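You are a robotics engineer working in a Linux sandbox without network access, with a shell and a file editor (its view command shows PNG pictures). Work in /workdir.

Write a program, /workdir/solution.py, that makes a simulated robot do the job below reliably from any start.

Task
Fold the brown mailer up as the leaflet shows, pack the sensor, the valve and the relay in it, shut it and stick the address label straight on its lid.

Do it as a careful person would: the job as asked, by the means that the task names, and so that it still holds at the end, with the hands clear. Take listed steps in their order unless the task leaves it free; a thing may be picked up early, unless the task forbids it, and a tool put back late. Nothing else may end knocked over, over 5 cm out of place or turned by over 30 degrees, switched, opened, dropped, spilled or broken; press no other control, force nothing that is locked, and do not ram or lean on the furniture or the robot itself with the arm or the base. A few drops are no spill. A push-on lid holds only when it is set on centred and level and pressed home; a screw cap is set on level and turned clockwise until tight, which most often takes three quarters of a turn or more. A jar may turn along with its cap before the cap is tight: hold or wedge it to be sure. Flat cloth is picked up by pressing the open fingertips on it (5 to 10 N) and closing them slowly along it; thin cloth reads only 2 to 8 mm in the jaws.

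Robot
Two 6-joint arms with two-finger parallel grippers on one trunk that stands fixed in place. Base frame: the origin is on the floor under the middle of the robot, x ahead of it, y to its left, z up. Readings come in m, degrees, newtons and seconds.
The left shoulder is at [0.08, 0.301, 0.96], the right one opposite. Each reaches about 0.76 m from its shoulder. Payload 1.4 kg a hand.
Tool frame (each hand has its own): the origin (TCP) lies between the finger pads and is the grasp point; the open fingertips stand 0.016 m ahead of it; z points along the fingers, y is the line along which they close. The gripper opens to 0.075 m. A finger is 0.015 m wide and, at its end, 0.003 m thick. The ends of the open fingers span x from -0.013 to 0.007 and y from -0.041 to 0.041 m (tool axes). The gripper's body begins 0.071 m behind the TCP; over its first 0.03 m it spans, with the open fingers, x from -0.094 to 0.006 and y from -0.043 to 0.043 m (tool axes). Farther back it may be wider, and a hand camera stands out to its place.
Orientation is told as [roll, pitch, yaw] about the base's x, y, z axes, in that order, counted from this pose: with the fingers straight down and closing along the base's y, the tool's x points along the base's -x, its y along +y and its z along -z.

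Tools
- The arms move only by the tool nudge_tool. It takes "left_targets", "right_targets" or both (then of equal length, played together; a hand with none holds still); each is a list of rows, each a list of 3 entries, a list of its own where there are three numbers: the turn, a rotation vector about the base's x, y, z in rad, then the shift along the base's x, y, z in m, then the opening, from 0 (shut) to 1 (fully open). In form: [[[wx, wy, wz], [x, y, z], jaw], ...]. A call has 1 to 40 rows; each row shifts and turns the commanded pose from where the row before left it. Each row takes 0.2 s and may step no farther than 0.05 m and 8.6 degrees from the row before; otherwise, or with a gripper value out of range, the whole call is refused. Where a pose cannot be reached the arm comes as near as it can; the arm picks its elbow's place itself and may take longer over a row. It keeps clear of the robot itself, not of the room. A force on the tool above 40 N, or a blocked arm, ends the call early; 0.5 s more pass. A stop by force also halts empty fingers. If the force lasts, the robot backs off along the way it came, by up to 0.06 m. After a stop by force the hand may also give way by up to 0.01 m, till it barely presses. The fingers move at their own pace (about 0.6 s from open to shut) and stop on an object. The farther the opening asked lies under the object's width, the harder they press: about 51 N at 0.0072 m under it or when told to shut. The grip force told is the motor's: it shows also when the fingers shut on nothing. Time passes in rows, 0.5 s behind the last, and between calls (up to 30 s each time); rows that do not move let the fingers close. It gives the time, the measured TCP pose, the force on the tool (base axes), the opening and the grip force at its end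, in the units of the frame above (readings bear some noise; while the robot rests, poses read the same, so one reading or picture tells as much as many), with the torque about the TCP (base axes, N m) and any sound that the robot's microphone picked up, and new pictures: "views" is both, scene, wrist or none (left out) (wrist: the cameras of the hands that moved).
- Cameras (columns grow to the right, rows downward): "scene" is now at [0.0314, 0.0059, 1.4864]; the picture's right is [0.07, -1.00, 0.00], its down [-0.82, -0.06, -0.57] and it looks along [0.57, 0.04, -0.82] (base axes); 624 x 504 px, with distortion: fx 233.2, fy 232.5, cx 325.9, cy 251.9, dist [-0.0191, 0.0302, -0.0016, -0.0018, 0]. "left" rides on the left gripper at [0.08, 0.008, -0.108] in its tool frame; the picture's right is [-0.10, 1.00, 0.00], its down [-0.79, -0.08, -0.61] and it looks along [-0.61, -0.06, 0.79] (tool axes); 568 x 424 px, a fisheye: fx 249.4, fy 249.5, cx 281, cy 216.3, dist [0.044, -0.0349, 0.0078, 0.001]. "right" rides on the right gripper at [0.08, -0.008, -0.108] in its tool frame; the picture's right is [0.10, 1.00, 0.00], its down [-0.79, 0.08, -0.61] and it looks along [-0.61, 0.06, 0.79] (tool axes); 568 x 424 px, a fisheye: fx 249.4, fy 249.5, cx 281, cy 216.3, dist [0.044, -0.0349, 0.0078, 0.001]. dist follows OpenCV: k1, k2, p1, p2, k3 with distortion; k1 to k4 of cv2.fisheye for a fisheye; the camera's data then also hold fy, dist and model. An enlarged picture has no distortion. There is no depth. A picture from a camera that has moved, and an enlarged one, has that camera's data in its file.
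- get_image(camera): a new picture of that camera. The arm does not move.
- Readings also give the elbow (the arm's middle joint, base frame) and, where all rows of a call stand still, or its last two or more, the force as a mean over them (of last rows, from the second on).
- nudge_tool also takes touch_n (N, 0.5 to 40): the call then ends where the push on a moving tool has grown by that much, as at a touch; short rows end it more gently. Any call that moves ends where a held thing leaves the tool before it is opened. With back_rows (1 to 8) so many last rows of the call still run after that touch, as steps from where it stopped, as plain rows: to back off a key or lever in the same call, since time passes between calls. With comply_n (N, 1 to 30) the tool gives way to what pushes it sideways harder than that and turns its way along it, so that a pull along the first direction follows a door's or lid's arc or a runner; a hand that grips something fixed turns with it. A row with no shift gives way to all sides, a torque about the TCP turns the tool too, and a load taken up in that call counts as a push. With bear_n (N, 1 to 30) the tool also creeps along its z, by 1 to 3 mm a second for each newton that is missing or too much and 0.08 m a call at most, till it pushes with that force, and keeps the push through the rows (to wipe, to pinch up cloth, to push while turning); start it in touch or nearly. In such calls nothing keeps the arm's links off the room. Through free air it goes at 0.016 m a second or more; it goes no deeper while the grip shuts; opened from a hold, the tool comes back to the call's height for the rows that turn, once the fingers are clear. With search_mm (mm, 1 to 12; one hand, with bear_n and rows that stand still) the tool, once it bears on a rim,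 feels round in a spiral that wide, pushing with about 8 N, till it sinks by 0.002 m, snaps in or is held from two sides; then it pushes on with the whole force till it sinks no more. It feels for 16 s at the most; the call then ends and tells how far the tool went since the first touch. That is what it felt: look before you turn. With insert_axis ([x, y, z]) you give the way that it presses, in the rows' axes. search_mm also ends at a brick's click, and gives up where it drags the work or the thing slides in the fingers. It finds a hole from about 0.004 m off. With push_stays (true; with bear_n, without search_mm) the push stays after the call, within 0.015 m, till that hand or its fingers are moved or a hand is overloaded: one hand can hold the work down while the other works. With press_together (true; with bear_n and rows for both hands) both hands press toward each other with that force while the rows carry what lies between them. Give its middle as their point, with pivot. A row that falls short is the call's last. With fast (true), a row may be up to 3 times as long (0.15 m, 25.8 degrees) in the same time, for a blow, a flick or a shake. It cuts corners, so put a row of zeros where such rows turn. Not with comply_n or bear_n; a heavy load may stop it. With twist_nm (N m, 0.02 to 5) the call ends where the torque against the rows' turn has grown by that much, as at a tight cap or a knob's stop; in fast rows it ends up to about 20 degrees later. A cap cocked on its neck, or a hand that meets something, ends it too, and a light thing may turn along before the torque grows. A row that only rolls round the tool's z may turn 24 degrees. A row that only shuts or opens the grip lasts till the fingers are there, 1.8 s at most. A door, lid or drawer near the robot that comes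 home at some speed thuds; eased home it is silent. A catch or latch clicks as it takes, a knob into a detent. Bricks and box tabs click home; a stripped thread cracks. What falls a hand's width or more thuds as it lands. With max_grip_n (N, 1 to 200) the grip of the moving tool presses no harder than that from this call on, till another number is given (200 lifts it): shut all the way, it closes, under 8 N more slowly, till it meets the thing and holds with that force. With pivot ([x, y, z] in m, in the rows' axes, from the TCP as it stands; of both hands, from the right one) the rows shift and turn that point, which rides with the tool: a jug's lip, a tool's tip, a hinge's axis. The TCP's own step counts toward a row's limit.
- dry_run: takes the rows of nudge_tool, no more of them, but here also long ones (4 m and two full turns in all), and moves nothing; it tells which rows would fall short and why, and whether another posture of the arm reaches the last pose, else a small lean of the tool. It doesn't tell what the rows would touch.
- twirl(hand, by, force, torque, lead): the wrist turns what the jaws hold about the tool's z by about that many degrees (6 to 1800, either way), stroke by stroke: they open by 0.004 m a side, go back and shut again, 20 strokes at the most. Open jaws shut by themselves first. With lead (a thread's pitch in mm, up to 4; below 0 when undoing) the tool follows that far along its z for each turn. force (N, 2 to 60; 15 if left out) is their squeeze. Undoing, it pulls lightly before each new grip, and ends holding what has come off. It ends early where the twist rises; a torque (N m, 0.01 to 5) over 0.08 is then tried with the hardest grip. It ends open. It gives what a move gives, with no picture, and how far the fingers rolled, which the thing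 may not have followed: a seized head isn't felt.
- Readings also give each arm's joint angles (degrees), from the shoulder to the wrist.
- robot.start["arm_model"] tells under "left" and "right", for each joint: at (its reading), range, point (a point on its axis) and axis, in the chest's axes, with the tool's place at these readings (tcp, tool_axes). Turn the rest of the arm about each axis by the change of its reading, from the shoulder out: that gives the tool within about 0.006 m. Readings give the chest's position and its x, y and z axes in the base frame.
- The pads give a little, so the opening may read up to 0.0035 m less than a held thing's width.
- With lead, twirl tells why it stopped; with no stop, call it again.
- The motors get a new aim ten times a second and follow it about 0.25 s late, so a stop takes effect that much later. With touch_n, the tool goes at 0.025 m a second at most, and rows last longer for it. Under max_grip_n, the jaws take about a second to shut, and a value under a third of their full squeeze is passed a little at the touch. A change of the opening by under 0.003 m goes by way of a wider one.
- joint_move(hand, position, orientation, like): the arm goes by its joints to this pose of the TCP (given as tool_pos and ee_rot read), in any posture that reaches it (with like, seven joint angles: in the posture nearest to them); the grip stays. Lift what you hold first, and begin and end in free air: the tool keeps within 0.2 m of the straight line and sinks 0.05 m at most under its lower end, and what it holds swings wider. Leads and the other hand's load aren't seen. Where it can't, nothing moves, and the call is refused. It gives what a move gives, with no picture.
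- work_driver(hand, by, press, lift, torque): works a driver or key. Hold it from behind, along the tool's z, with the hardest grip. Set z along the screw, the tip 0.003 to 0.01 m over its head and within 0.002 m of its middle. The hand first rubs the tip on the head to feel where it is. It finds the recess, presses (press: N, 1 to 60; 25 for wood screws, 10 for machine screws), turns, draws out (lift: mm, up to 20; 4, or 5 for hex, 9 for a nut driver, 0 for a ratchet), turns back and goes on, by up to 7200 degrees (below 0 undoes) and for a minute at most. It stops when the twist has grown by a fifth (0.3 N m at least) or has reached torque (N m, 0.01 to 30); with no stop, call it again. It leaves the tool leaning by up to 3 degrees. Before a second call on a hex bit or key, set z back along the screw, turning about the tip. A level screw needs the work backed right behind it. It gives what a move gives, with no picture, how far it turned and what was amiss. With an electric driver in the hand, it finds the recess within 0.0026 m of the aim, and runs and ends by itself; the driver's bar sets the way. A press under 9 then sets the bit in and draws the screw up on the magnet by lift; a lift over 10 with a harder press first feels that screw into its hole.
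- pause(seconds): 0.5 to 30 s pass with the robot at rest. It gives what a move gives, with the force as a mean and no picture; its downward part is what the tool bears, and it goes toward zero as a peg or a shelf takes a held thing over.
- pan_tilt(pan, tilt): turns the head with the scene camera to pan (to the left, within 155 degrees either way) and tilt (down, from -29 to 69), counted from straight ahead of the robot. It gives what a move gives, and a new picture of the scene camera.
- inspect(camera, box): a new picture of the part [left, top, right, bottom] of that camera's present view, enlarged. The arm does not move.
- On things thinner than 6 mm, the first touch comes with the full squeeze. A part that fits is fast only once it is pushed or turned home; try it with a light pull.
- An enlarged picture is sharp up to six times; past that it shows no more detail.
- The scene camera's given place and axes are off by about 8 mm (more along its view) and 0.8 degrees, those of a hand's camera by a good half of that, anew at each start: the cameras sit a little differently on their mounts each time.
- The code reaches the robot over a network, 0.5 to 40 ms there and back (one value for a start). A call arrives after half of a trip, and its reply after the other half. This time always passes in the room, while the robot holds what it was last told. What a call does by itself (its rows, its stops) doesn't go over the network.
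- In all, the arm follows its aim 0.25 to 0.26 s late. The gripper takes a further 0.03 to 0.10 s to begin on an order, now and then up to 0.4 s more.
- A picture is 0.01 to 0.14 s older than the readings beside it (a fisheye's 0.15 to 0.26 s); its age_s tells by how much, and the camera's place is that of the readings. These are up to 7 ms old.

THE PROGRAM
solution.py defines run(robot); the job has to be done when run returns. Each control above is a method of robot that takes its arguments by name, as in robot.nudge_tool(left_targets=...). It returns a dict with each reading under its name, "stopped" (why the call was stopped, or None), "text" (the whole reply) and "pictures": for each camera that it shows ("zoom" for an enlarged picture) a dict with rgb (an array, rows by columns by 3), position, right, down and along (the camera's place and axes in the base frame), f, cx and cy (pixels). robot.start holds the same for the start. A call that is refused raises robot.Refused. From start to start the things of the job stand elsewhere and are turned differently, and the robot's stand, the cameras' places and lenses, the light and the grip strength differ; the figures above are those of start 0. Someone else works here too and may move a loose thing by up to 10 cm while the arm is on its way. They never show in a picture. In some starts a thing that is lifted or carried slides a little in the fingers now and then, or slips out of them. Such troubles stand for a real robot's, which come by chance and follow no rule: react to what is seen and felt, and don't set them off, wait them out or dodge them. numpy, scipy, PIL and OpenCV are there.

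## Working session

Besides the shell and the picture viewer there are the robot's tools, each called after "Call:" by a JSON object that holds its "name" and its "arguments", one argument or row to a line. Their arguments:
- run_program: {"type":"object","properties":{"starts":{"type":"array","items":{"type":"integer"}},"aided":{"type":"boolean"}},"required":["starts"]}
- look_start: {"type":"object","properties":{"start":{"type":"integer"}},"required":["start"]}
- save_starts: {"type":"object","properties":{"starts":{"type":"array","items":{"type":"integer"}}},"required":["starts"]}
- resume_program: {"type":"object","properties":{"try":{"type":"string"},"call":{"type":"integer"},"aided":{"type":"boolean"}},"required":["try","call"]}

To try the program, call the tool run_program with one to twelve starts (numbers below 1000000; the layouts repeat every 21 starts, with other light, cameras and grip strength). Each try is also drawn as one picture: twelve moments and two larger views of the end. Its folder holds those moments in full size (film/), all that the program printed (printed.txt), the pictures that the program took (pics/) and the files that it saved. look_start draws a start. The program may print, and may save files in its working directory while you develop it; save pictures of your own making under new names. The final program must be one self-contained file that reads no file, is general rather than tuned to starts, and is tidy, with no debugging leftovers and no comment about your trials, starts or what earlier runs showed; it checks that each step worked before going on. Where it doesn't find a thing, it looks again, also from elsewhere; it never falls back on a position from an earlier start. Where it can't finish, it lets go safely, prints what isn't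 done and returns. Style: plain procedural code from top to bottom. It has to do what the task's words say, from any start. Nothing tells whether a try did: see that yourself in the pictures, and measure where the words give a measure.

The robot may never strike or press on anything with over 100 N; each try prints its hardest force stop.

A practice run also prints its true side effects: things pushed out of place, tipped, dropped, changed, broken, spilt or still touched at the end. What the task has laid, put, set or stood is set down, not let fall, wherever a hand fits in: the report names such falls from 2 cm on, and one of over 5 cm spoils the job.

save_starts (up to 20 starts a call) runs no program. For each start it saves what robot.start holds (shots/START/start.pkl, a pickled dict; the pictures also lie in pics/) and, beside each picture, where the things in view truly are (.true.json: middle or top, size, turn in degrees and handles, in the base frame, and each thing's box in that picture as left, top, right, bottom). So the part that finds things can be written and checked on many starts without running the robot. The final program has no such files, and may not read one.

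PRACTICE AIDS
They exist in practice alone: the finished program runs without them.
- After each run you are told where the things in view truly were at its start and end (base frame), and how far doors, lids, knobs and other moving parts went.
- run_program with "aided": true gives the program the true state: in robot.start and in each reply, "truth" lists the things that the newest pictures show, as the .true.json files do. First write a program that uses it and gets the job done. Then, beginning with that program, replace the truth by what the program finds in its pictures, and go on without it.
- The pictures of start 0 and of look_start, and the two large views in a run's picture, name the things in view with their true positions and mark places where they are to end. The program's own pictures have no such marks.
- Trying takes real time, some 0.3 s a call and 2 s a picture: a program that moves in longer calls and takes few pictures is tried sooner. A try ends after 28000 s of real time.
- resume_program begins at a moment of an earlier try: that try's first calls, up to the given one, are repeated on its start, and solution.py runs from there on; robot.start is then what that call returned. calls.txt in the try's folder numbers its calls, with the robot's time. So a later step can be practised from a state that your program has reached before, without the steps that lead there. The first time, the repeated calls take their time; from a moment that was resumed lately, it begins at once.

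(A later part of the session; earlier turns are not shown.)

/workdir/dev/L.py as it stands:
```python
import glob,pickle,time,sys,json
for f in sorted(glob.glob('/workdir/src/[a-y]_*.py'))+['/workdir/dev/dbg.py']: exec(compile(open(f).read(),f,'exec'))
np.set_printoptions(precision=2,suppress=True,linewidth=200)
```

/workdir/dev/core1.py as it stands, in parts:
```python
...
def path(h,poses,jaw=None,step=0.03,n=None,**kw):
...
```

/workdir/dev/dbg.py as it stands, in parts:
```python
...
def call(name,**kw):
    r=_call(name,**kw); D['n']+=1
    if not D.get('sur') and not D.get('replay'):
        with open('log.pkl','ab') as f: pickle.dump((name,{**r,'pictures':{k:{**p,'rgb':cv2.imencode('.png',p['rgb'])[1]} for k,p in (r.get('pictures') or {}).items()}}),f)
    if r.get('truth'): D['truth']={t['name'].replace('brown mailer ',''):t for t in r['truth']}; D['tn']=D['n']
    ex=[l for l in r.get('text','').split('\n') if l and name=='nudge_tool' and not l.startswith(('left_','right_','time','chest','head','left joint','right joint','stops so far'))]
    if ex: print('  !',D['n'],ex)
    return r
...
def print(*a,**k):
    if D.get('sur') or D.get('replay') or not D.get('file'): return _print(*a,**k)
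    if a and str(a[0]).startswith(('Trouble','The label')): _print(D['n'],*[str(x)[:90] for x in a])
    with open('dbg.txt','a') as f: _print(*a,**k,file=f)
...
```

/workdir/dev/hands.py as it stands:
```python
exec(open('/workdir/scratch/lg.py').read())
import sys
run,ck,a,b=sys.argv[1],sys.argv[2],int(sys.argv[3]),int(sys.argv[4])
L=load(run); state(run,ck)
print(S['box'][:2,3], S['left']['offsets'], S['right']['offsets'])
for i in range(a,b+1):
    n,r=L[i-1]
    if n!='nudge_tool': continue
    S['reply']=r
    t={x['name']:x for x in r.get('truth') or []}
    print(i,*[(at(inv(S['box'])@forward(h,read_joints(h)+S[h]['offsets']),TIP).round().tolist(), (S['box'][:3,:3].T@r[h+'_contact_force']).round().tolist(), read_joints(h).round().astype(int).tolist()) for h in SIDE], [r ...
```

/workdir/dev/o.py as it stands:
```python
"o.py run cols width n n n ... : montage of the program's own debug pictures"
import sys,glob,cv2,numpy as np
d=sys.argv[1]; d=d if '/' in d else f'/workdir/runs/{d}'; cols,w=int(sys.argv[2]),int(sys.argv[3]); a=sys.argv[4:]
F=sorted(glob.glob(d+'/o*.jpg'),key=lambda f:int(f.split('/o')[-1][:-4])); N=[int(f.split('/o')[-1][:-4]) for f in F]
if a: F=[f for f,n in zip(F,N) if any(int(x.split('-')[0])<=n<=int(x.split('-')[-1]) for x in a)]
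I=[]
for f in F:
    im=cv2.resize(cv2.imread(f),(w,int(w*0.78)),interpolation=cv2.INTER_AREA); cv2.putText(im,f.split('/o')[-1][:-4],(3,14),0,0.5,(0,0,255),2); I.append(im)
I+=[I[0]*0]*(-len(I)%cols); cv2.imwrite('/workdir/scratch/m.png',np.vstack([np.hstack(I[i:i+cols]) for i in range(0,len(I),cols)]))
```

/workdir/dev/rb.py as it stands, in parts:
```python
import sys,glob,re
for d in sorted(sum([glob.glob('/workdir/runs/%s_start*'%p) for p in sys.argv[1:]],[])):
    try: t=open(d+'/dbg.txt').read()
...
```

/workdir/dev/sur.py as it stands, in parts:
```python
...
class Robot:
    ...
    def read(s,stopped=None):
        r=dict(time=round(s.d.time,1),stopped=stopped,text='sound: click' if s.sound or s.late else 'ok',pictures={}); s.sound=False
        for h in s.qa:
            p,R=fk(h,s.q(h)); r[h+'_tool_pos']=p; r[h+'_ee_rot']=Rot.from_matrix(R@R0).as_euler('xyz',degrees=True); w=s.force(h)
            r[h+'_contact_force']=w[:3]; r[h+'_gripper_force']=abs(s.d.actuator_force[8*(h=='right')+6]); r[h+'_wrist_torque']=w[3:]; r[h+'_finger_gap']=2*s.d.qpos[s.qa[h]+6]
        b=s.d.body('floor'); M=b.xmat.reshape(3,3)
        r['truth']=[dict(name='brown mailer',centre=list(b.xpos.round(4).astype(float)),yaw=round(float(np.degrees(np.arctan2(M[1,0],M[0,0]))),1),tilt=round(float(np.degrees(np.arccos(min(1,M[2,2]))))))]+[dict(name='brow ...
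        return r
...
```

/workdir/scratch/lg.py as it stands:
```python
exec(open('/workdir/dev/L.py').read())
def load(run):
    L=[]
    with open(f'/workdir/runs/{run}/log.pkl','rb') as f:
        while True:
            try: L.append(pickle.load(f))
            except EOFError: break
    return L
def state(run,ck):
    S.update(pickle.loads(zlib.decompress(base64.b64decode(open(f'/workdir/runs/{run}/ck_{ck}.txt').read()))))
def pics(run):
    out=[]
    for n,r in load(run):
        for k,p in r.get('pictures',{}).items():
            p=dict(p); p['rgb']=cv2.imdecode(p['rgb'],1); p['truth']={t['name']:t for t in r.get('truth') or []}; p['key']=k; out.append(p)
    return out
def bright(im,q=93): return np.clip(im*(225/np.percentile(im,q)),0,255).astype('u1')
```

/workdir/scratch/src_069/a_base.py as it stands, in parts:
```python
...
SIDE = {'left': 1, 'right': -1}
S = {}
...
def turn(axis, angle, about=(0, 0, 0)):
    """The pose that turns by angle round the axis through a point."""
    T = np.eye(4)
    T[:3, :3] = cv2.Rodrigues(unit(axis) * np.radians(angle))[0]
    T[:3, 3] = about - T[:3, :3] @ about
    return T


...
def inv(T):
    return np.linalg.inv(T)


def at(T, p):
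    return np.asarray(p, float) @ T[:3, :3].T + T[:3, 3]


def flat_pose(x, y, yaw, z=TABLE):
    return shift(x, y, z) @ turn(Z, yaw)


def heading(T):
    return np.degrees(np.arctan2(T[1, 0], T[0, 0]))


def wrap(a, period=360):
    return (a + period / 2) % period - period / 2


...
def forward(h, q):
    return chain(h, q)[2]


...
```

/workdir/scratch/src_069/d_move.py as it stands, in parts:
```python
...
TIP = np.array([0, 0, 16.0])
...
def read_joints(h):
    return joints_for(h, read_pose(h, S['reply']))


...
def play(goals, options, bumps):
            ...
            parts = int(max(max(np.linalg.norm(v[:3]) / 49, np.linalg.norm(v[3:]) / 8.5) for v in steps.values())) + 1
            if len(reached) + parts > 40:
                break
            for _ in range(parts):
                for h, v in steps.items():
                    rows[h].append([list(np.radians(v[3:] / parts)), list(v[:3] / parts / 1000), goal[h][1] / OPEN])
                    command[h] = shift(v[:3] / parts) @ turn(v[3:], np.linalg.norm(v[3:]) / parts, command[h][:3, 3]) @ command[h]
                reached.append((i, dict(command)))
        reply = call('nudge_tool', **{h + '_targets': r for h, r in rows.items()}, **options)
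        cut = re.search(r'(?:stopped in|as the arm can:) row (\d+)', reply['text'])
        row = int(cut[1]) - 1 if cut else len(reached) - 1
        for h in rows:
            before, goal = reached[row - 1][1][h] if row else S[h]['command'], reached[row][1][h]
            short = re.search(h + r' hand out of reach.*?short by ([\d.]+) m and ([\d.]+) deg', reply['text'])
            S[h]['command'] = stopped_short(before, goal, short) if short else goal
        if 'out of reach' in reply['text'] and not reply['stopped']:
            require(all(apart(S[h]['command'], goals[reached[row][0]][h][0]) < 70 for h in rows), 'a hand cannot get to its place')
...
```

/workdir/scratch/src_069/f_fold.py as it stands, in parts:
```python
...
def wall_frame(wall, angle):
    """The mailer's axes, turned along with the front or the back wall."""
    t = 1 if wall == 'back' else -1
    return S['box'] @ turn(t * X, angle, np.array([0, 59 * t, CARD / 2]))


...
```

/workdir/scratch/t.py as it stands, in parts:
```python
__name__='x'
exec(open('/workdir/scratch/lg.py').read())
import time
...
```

```bash
cd /workdir; cat > dev/rb2.py <<'E'
exec(open('/workdir/scratch/lg.py').read())
import sys,re
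for run in sys.argv[1:]:
    L=load(run); state(run,'08'); t=open(f'/workdir/runs/{run}/dbg.txt').read()
    print(run)
    for m in re.finditer(r'\[(\d+)\] raised (.)',t):
        n=int(m[1]); h={'l':'left','r':'right'}[m[2]]; o=[]
        for i in (n-2,n-1,n):
            r=L[i-1][1]; S['reply']=r; T={x['name'].replace('brown mailer ',''):x for x in r['truth']}
            if 'brown mailer' not in T or 'back wall' not in T: o.append('-'); continue
            b=T['brown mailer']; B=flat_pose(b['centre'][0]*1000,b['centre'][1]*1000,b['yaw']); a=T['back wall']['now']
            P=forward(h,read_joints(h)+S[h]['offsets']); p=at(inv(B@turn(X,a,np.array([0,59,1.5]))),at(P,TIP))
            z=B[:3,:3].T@P[:3,2]
            o.append('b%d t%d z%d %s lean%d F%s'%(a,b['tilt'],b['centre'][2]*1000-740,(p-[0,59,0]).round().astype(int),np.degrees(np.arctan2(z[1],-z[2]))-a,(B[:3,:3].T@r[h+'_contact_force']).round().astype(int)))
        print('  ',n,' | '.join(o),read_joints(h).round().astype(int))
E
python3 dev/rb2.py 069_start35 069_start46 069_start29 069_start23 066_start13 066_start11 068_start39 069_start42 066_start17
```

```text
069_start35
   255 b0 t0 z1 [90 41 26] lean-2 F[-2  5 -2] | b0 t0 z1 [90 42 27] lean-1 F[-2  4  0] | b56 t0 z1 [91 37 25] lean-2 F[-1  2  5] [ 38  30 132 -30 120  21]
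   262 b20 t0 z1 [95 33 29] lean-23 F[-2  5 -1] | b20 t0 z1 [91 33 28] lean-23 F[-2  3  1] | b76 t0 z1 [92 29 28] lean-23 F[0 2 5] [ 40  29 136 -31 121  23]
   269 b29 t0 z1 [97 26 31] lean-32 F[-1  5  0] | b28 t0 z1 [91 27 33] lean-31 F[-1  3  0] | b80 t0 z1 [93 25 32] lean-31 F[0 3 2] [ 39  28 135 -24 120  26]
   276 b31 t0 z1 [99 27 37] lean-34 F[-2  6  0] | b31 t0 z1 [90 29 37] lean-33 F[-2  3  0] | b81 t0 z1 [92 26 36] lean-33 F[0 2 4] [ 39  27 133 -20 120  28]
069_start46
   198 b0 t0 z1 [88 41 22] lean0 F[-1  1  0] | b0 t0 z1 [82 41 22] lean0 F[-2  0 -1] | b55 t0 z1 [64 64 11] lean2 F[-1  0  8] [ 33  32 129 -29 117  29]
   205 - | b17 t0 z1 [83 28 36] lean-20 F[-1  1  0] | b71 t1 z3 [90 22 37] lean-18 F[ 2  0 13] [ 36  29 135 -23 122  35]
   212 b26 t0 z1 [96 32 30] lean-29 F[ 1 -4  0] | b23 t0 z1 [83 33 31] lean-25 F[ 0 -2  2] | b79 t0 z1 [90 26 32] lean-26 F[1 2 4] [ 37  30 134 -22 125  37]
   219 b29 t0 z1 [97 33 30] lean-32 F[-2  4  0] | b26 t0 z2 [84 34 32] lean-28 F[-3  1  0] | b79 t0 z1 [88 27 32] lean-29 F[1 0 6] [ 36  29 131 -15 124  39]
   226 b33 t0 z1 [91 38 27] lean-35 F[ 1 -3  0] | b30 t0 z2 [83 39 28] lean-33 F[ 1 -3  0] | b83 t0 z1 [88 32 30] lean-33 F[1 1 7] [ 35  29 131 -14 124  39]
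069_start29
   189 b0 t0 z1 [93 41 29] lean0 F[ 2 -5  0] | b0 t0 z2 [94 41 29] lean0 F[ 2 -6  0] | b55 t0 z1 [91 39 30] lean0 F[ 0  0 10] [ 36  28 134 -32 116  25]
   196 b19 t0 z1 [95 39 32] lean-22 F[ 2 -6  0] | b19 t0 z1 [94 40 32] lean-22 F[ 2 -7  0] | b77 t0 z1 [92 38 34] lean-22 F[ 1 -3 11] [ 38  27 138 -34 116  26]
   203 b29 t0 z1 [95 37 34] lean-31 F[-1 -2  0] | b29 t0 z1 [94 38 33] lean-31 F[ 0 -1  1] | b82 t0 z1 [90 37 36] lean-31 F[0 1 7] [ 37  26 136 -29 114  26]
069_start23
   254 b0 t0 z1 [-89  44  22] lean-2 F[ 1  5 -1] | b0 t0 z1 [-87  44  22] lean-2 F[1 4 1] | b55 t0 z1 [-87  35  16] lean-3 F[-2  1  7] [ 13  26 145 -39  99   7]
   261 b20 t0 z1 [-95  39  28] lean-22 F[1 3 1] | b19 t0 z1 [-88  39  28] lean-21 F[2 4 2] | b75 t0 z1 [-88  31  26] lean-21 F[-1  5  3] [ 14  24 151 -45 101   8]
   268 b28 t0 z1 [-90  40  26] lean-30 F[0 0 1] | b28 t0 z1 [-87  42  24] lean-30 F[2 2 4] | b81 t0 z1 [-88  33  25] lean-30 F[-1  1  7] [ 14  22 149 -38 102  10]
066_start13
   179 b0 t0 z1 [90 43 26] lean-2 F[-1  0  1] | b0 t0 z1 [89 43 26] lean-2 F[-1  2  3] | b56 t0 z1 [89 36 21] lean-2 F[0 3 5] [ 37  30 132 -27 119  25]
   186 b20 t0 z1 [94 35 25] lean-23 F[-2  4  0] | b20 t0 z1 [89 36 24] lean-23 F[-2  4  1] | b76 t0 z1 [89 30 20] lean-23 F[0 2 4] [ 39  29 136 -27 121  29]
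   193 b28 t0 z1 [100  33  34] lean-31 F[0 0 1] | b27 t0 z1 [90 35 33] lean-29 F[0 0 3] | b81 t0 z1 [91 30 31] lean-29 F[-1  1  5] [ 40  27 137 -23 122  32]
   200 b31 t0 z1 [94 40 29] lean-34 F[0 0 1] | b31 t0 z1 [89 41 29] lean-33 F[-1  2  3] | b83 t0 z1 [90 35 26] lean-34 F[-1  2  5] [ 39  27 133 -17 122  34]
066_start11
   179 b0 t0 z1 [87 36 27] lean2 F[ 2 -5  0] | b0 t0 z1 [87 35 28] lean1 F[ 4 -4  1] | b53 t0 z1 [88 34 35] lean1 F[ 1 -5 14] [ 37  29 131 -33 115  19]
   186 b18 t0 z1 [95 22 25] lean-20 F[-1  5 -1] | b17 t0 z1 [90 23 23] lean-19 F[-1  5  0] | b72 t0 z1 [89 24 29] lean-19 F[1 2 5] [ 37  30 135 -34 115  21]
   193 b26 t0 z1 [97 28 37] lean-28 F[ 3 -6  1] | b25 t0 z1 [89 29 37] lean-26 F[0 0 2] | b81 t0 z1 [90 33 43] lean-26 F[-1 -1  8] [ 39  28 138 -36 117  21]
   200 b30 t0 z1 [92 34 35] lean-33 F[ 1 -2  1] | b30 t0 z1 [89 30 31] lean-33 F[0 3 4] | b82 t0 z1 [89 33 37] lean-33 F[-1  4  3] [ 37  27 132 -25 114  22]
068_start39
   170 b0 t0 z1 [82 34 23] lean-3 F[0 2 1] | b0 t0 z1 [79 32 23] lean-3 F[-1  2  2] | b57 t0 z1 [82 28 22] lean-3 F[0 2 4] [ 44  32 129 -21 127  31]
   177 b20 t0 z1 [87 36 31] lean-22 F[ 3 -5  0] | b19 t0 z1 [80 37 31] lean-22 F[ 1 -4  1] | b76 t0 z1 [83 32 34] lean-22 F[1 1 7] [ 46  30 132 -21 129  34]
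   184 b28 t0 z1 [83 39 31] lean-31 F[-1  1  0] | b28 t0 z1 [80 40 31] lean-30 F[0 0 1] | b82 t0 z1 [82 36 34] lean-30 F[ 1 -1  9] [ 45  28 131 -17 128  35]
   413 b87 t0 z1 [-434  193  170] lean-88 F[0 2 0] | - | - [ 36  29  75  43  76 -45]Traceback (most recent call last):
  File "/workdir/dev/rb2.py", line 7, in <module>
    n=int(m[1]); h={'l':'left','r':'right'}[m[2]]; o=[]
                   ~~~~~~~~~~~~~~~~~~~~~~~~^^^^^^
KeyError: '|'
```

```bash
cd /workdir; python3 dev/hands.py 069_start35 08 249 276 | sed 's/^\([0-9]*\) ([^)]*) /\1 /' | cut -c1-220; python3 dev/hands.py 069_start29 08 183 204 | sed 's/^\([0-9]*\) ([^)]*) /\1 /' | cut -c1-220
```

```text
[386.98  -4.58] [-0.61  1.13 -1.52  2.42 -0.9  -2.91] [-1.   -0.95  1.13 -0.67 -2.01  0.44]
249 ([87.0, 103.0, 107.0], [2.0, -5.0, -1.0], [27, 51, 57, 62, 97, 21]) [90] 
250 ([87.0, 103.0, 107.0], [3.0, -4.0, -0.0], [27, 51, 57, 61, 97, 21]) [85] 
251 ([93.0, 101.0, 20.0], [0.0, 1.0, -1.0], [24, 81, 22, 82, 91, 20]) [85] 
252 ([90.0, 99.0, 23.0], [-1.0, 3.0, -1.0], [25, 78, 27, 79, 91, 21]) [85] 
253 ([90.0, 102.0, 26.0], [-2.0, 5.0, -2.0], [24, 77, 28, 78, 91, 22]) [85] 
254 ([90.0, 103.0, 27.0], [-2.0, 4.0, -0.0], [24, 76, 29, 77, 91, 22]) [85] 
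255 ([91.0, 63.0, 45.0], [-1.0, 2.0, 5.0], [38, 30, 132, -30, 120, 21]) [85] 
257 ([93.0, 91.0, 40.0], [2.0, -3.0, 1.0], [28, 44, 87, 31, 101, 23]) [85] 
258 ([92.0, 97.0, 38.0], [0.0, -3.0, 0.0], [25, 71, 37, 74, 92, 20]) [85] 
259 ([90.0, 91.0, 36.0], [-1.0, 4.0, -1.0], [25, 71, 36, 75, 91, 21]) [85] 
260 ([94.0, 86.0, 39.0], [-2.0, 5.0, -1.0], [25, 69, 40, 74, 91, 22]) [85] 
261 ([92.0, 85.0, 38.0], [-2.0, 3.0, 1.0], [25, 70, 40, 74, 91, 22]) [84] 
262 ([96.0, 39.0, 36.0], [0.0, 2.0, 5.0], [40, 29, 136, -31, 121, 23]) [84] 
264 ([93.0, 75.0, 49.0], [2.0, -4.0, -0.0], [29, 40, 92, 30, 101, 23]) [84] 
265 ([96.0, 85.0, 43.0], [0.0, -3.0, 1.0], [25, 65, 47, 70, 91, 22]) [84] 
266 ([94.0, 82.0, 43.0], [-2.0, 4.0, -0.0], [25, 65, 47, 70, 91, 22]) [84] 
267 ([96.0, 77.0, 40.0], [-1.0, 5.0, 0.0], [25, 65, 48, 70, 91, 23]) [84] 
268 ([95.0, 75.0, 42.0], [-1.0, 3.0, 0.0], [25, 65, 49, 70, 91, 23]) [82] 
269 ([101.0, 29.0, 31.0], [1.0, 3.0, 2.0], [39, 28, 135, -24, 120, 26]) [81] 
271 ([96.0, 64.0, 50.0], [1.0, -2.0, 1.0], [29, 39, 93, 31, 101, 25]) [81] 
272 ([106.0, 78.0, 40.0], [0.0, -3.0, -1.0], [24, 63, 53, 67, 91, 23]) [81] 
273 ([103.0, 75.0, 41.0], [-0.0, 5.0, -0.0], [24, 62, 53, 68, 91, 24]) [81] 
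274 ([103.0, 72.0, 46.0], [-2.0, 6.0, 0.0], [24, 61, 54, 67, 91, 25]) [81] 
275 ([99.0, 71.0, 47.0], [-2.0, 3.0, -0.0], [24, 61, 55, 67, 91, 25]) [78] 
276 ([102.0, 29.0, 33.0], [-0.0, 2.0, 4.0], [39, 27, 133, -20, 120, 28]) [77] 
[392.48  -9.58] [ 0.21 -0.68  1.22 -1.57 -0.44  0.84] [ 0.34 -0.16  0.3  -0.43  1.25 -2.89]
183 ([86.0, 97.0, 107.0], [2.0, -4.0, -1.0], [25, 49, 61, 59, 93, 25]) [89] 
184 ([86.0, 97.0, 107.0], [2.0, -3.0, -0.0], [25, 49, 61, 59, 93, 25]) [88] 
185 ([90.0, 97.0, 28.0], [-0.0, 0.0, 1.0], [23, 70, 40, 70, 89, 24]) [88] 
186 ([90.0, 97.0, 27.0], [2.0, -6.0, -0.0], [23, 70, 40, 71, 89, 24]) [88] 
187 ([90.0, 101.0, 29.0], [2.0, -5.0, 0.0], [23, 71, 37, 72, 89, 24]) [88] 
188 ([90.0, 101.0, 28.0], [2.0, -6.0, 0.0], [23, 72, 35, 73, 89, 24]) [88] 
189 ([88.0, 58.0, 50.0], [-0.0, -0.0, 10.0], [36, 28, 134, -32, 116, 25]) [88] 
191 ([90.0, 83.0, 40.0], [2.0, -2.0, 0.0], [27, 41, 91, 27, 98, 26]) [88] 
192 ([91.0, 88.0, 34.0], [1.0, -3.0, -1.0], [23, 69, 41, 72, 88, 24]) [88] 
193 ([91.0, 88.0, 44.0], [1.0, -4.0, -0.0], [23, 69, 39, 74, 88, 24]) [88] 
194 ([92.0, 87.0, 44.0], [2.0, -6.0, -0.0], [23, 69, 38, 75, 88, 24]) [88] 
195 ([91.0, 88.0, 43.0], [2.0, -7.0, 0.0], [23, 70, 37, 76, 87, 24]) [88] 
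196 ([90.0, 37.0, 46.0], [1.0, -3.0, 11.0], [38, 27, 138, -34, 116, 26]) [88] 
198 ([92.0, 68.0, 48.0], [1.0, -3.0, 0.0], [27, 39, 94, 28, 98, 27]) [88] 
199 ([89.0, 82.0, 41.0], [1.0, -3.0, 1.0], [23, 66, 45, 70, 88, 24]) [88] 
200 ([90.0, 81.0, 49.0], [1.0, -5.0, 1.0], [23, 66, 43, 73, 88, 24]) [88] 
201 ([90.0, 82.0, 48.0], [-1.0, -2.0, 0.0], [23, 67, 42, 73, 88, 24]) [88] 
202 ([89.0, 82.0, 48.0], [-0.0, -1.0, 1.0], [23, 67, 42, 73, 87, 23]) [88] 
203 ([89.0, 35.0, 42.0], [-0.0, 1.0, 7.0], [37, 26, 136, -29, 114, 26]) [88] 
```

```bash
cd /workdir; cat > dev/bx.py <<'E'
"bx.py run ckpt a b : true box pose and folds per call, with the hands"
exec(open('/workdir/scratch/lg.py').read())
import sys
run,ck,a,b=sys.argv[1],sys.argv[2],int(sys.argv[3]),int(sys.argv[4]); K=sys.argv[5:]
L=load(run); state(run,ck)
for i in range(a,b+1):
    n,r=L[i-1]
    if n!='nudge_tool': continue
    S['reply']=r
    T={x['name'].replace('brown mailer ',''):x for x in r.get('truth') or []}
    m=T.get('brown mailer')
    print(i,m and (at(inv(S['box']),np.array(m['centre'])*1000).round().astype(int).tolist(),round(wrap(m['yaw']-heading(S['box'])),1),m['tilt']),*[at(inv(S['box'])@forward(h,read_joints(h)+S[h]['offsets']),TIP).round().astype(int).tolist() for h in SIDE],' '.join('%s=%d'%(k.replace(' ',''),v['now']) for k,v in T.items() if 'now' in v and any(x in k for x in K)))
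E
python3 dev/bx.py 069_start35 08 249 276 "back wall" "front wall" "right back"; python3 dev/o.py 069_start35 3 520 256 263 270
```

```text
249 ([-2, 1, 2], np.float64(-0.3), 0) [-41, -30, 34] [87, 103, 107] frontwall=89 rightbackear=94 backwall=0
250 ([-1, 2, 1], np.float64(-0.3), 0) [-36, -26, 4] [87, 103, 107] frontwall=84 rightbackear=94 backwall=0
251 ([-1, 2, 1], np.float64(-0.3), 0) [-36, -26, 4] [93, 101, 20] rightbackear=94 frontwall=84 backwall=0
252 ([-1, 2, 1], np.float64(-0.3), 0) [-36, -26, 4] [90, 99, 23] rightbackear=94 frontwall=84 backwall=0
253 ([-1, 2, 1], np.float64(-0.3), 0) [-36, -25, 4] [90, 102, 26] rightbackear=94 frontwall=84 backwall=0
254 ([-1, 2, 1], np.float64(-0.3), 0) [-36, -25, 4] [90, 103, 27] rightbackear=90 frontwall=84 backwall=0
255 ([-1, 3, 1], np.float64(-0.3), 0) [-35, -25, 4] [91, 63, 45] rightbackear=89 frontwall=84 backwall=56
257 ([0, 4, 1], np.float64(0.7), 0) [-35, -24, 5] [93, 91, 40] rightbackear=90 frontwall=84 backwall=20
258 ([0, 4, 1], np.float64(0.7), 0) [-35, -24, 4] [92, 97, 38] rightbackear=90 frontwall=84 backwall=20
259 ([0, 4, 1], np.float64(0.7), 0) [-35, -24, 4] [90, 91, 36] rightbackear=90 frontwall=84 backwall=20
260 ([0, 4, 1], np.float64(0.7), 0) [-35, -24, 4] [94, 86, 39] rightbackear=90 frontwall=84 backwall=20
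261 ([1, 5, 1], np.float64(-0.3), 0) [-34, -23, 4] [92, 85, 38] rightbackear=90 frontwall=84 backwall=20
262 ([2, 2, 1], np.float64(-1.3), 0) [-33, -25, 4] [96, 39, 36] rightbackear=88 frontwall=83 backwall=76
264 ([1, 7, 1], np.float64(1.7), 0) [-34, -22, 4] [93, 75, 49] rightbackear=91 frontwall=83 backwall=29
265 ([1, 7, 1], np.float64(1.7), 0) [-34, -22, 4] [96, 85, 43] rightbackear=91 frontwall=83 backwall=29
266 ([1, 7, 1], np.float64(1.7), 0) [-34, -22, 4] [94, 82, 43] rightbackear=91 frontwall=83 backwall=29
267 ([1, 7, 1], np.float64(1.7), 0) [-34, -22, 4] [96, 77, 40] rightbackear=91 frontwall=83 backwall=29
268 ([4, 8, 1], np.float64(-0.3), 0) [-32, -21, 5] [95, 75, 42] rightbackear=90 frontwall=82 backwall=28
269 ([6, 3, 1], np.float64(-4.3), 0) [-31, -23, 4] [101, 29, 31] rightbackear=87 frontwall=81 backwall=80
271 ([4, 9, 1], np.float64(-0.3), 0) [-32, -20, 5] [96, 64, 50] rightbackear=90 frontwall=81 backwall=31
272 ([4, 9, 1], np.float64(-0.3), 0) [-32, -20, 5] [106, 78, 40] rightbackear=90 frontwall=81 backwall=31
273 ([4, 9, 1], np.float64(-0.3), 0) [-32, -20, 5] [103, 75, 41] rightbackear=90 frontwall=81 backwall=31
274 ([4, 9, 1], np.float64(-0.3), 0) [-32, -20, 5] [103, 72, 46] rightbackear=90 frontwall=81 backwall=31
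275 ([6, 11, 1], np.float64(-3.3), 0) [-31, -18, 5] [99, 71, 47] rightbackear=90 frontwall=77 backwall=31
276 ([8, 9, 1], np.float64(-5.3), 0) [-30, -20, 5] [102, 29, 33] rightbackear=88 frontwall=77 backwall=81
```

View /workdir/scratch/m.png

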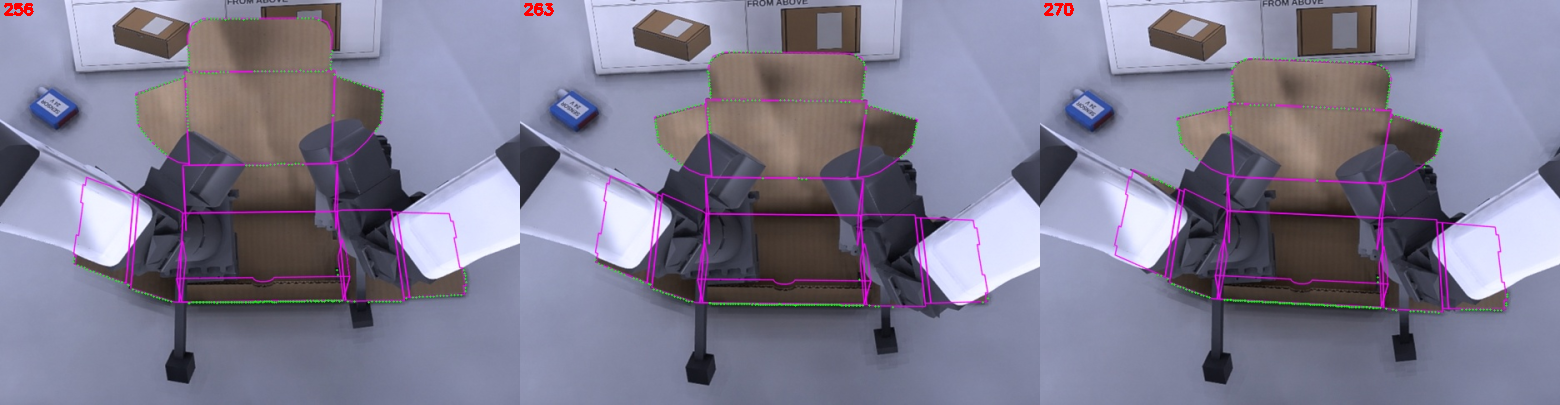

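```bash
cd /workdir; python3 - <<'E'
exec(open('/workdir/scratch/lg.py').read())
for run,a in (('069_start35',276),('069_start46',226),('066_start4',220),('066_start13',200)):
    L=load(run); o=[]
    for i in range(a,min(len(L),a+45)):
        T={x['name'].replace('brown mailer ',''):x for x in L[i-1][1].get('truth') or []}
        if 'front wall' in T: o.append((i,round(T['front wall']['now'])))
    print(run,o)
E
ls runs/069_start35 | head -30; grep -i "front wall" runs/069_start35/*.txt | grep -v dbg | head -5
```

```text
069_start35 [(276, 77), (277, 77), (278, 76), (279, 76), (280, 77), (281, 77), (303, 83)]
069_start46 [(226, 70), (227, 70), (228, 71), (229, 71), (230, 71), (231, 71), (247, 76), (254, 76), (255, 90), (256, 90), (257, 90)]
066_start4 [(220, 80), (221, 80), (222, 79), (223, 79), (224, 79), (225, 79), (252, 84), (253, 84), (254, 84), (255, 91), (256, 91), (257, 91), (258, 91), (259, 91), (260, 91), (261, 91), (262, 91), (263, 91), (264, 91)]
066_start13 [(200, 84), (201, 84), (203, 84), (204, 84), (205, 84), (206, 84), (221, 85), (222, 85), (223, 85), (224, 91), (225, 91), (226, 91), (227, 91), (228, 91), (229, 91), (230, 91), (231, 91), (232, 91), (233, 91), (234, 91), (235, 91), (236, 91), (237, 91), (238, 91), (239, 91), (240, 91), (241, 91), (242, 91), (243, 91)]
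calls.txt
ck_01.n
ck_01.txt
ck_02.n
ck_02.txt
ck_03.n
ck_03.txt
ck_04.n
ck_04.txt
ck_05.n
ck_05.txt
ck_06.n
ck_06.txt
ck_07.n
ck_07.txt
ck_08.n
ck_08.txt
dbg.txt
film
film.png
log.pkl
o032.jpg
o032.pkl
o075.jpg
o075.pkl
o081.jpg
o081.pkl
o087.jpg
o087.pkl
o095.jpg
```

```bash
cd /workdir; cat > dev/rb3.py <<'E'
exec(open('/workdir/scratch/lg.py').read())
import sys,re,glob,os
for run in sorted(os.path.basename(d) for p in sys.argv[1:] for d in glob.glob('/workdir/runs/%s_start*'%p)):
    t=open(f'/workdir/runs/{run}/dbg.txt').read()
    M=list(re.finditer(r'\[(\d+)\] raised ([lr]) at',t))
    if not M: continue
    L=load(run); state(run,'08'); o=[]
    for m in M[:4]:
        n=int(m[1]); g={'r':'left','l':'right'}[m[2]]
        r=L[n-1][1]; S['reply']=r; T={x['name'].replace('brown mailer ',''):x for x in r['truth']}
        if 'brown mailer' not in T: continue
        b=T['brown mailer']; B=flat_pose(b['centre'][0]*1000,b['centre'][1]*1000,b['yaw'])
        P=inv(B)@forward(g,read_joints(g)+S[g]['offsets'])
        o.append('%s sl%d f%d'%(at(P,TIP)[:2].round().astype(int),np.degrees(np.arctan2(P[1,2],-P[2,2])),T.get('front wall',{}).get('now',0)))
    print(run,' | '.join(o))
E
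python3 dev/rb3.py 068 069
```

```text
068_start0 [ 28 -18] sl26 f88 | [ 28 -18] sl26 f88 | [ 27 -18] sl26 f88
068_start23 [ 38 -14] sl26 f90 | [ 39 -13] sl27 f90 | [ 39 -14] sl27 f89
068_start24 [-36 -18] sl26 f88 | [-36 -18] sl26 f88 | [-36 -18] sl26 f88
068_start27 [-36 -31] sl25 f85 | [-37 -31] sl24 f85
068_start29 [-36 -16] sl25 f90 | [-35 -17] sl26 f89 | [-35 -17] sl26 f89
068_start31 [-40 -22] sl26 f0 | [-40 -22] sl27 f0 | [-37 -24] sl27 f0 | [-37 -24] sl27 f0
068_start32 [-34 -21] sl26 f91 | [-34 -21] sl26 f91 | [-33 -22] sl27 f90
068_start33 [-38 -18] sl26 f89 | [-38 -18] sl27 f88 | [-37 -19] sl27 f88
068_start35 [-37 -24] sl27 f88 | [-38 -23] sl27 f87 | [-38 -24] sl27 f86 | [ 92 -29] sl16 f90
068_start37 [ 36 -18] sl26 f88 | [ 36 -18] sl26 f88 | [ 35 -19] sl26 f88
068_start39 [-47 -21] sl28 f88 | [-48 -21] sl28 f87 | [-49 -21] sl28 f86 | [ 81 -26] sl17 f90
068_start5 [-36 -21] sl25 f91 | [-36 -21] sl25 f91 | [-36 -21] sl26 f91
069_start23 [ 37 -16] sl26 f87 | [ 37 -17] sl27 f85 | [ 38 -17] sl27 f85
069_start27 [-35 -20] sl26 f88 | [-34 -20] sl26 f88 | [-34 -19] sl27 f88
069_start29 [-36 -16] sl25 f88 | [-35 -17] sl26 f88 | [-36 -18] sl26 f88
069_start32 [-37 -24] sl26 f87 | [-38 -24] sl26 f87 | [-38 -24] sl26 f87
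069_start33 [-36 -20] sl27 f89 | [-36 -22] sl27 f89 | [-36 -21] sl27 f89
069_start35 [-34 -28] sl26 f84 | [-35 -27] sl26 f83 | [-35 -29] sl27 f81 | [-35 -32] sl28 f77
069_start39 [-50 -21] sl27 f87 | [-50 -21] sl28 f86 | [-50 -21] sl28 f86
069_start42 [ 28 -19] sl26 f88 | [ 28 -18] sl26 f88 | [ 27 -19] sl26 f88
069_start46 [-41 -16] sl27 f86 | [-38 -24] sl29 f77 | [-40 -24] sl29 f74 | [-43 -27] sl30 f71
069_start5 [-37 -19] sl25 f88 | [-38 -20] sl26 f88 | [-38 -19] sl26 f88
069_start55 [-36 -11] sl26 f88 | [-37 -11] sl27 f88 | [-37 -12] sl27 f88
```

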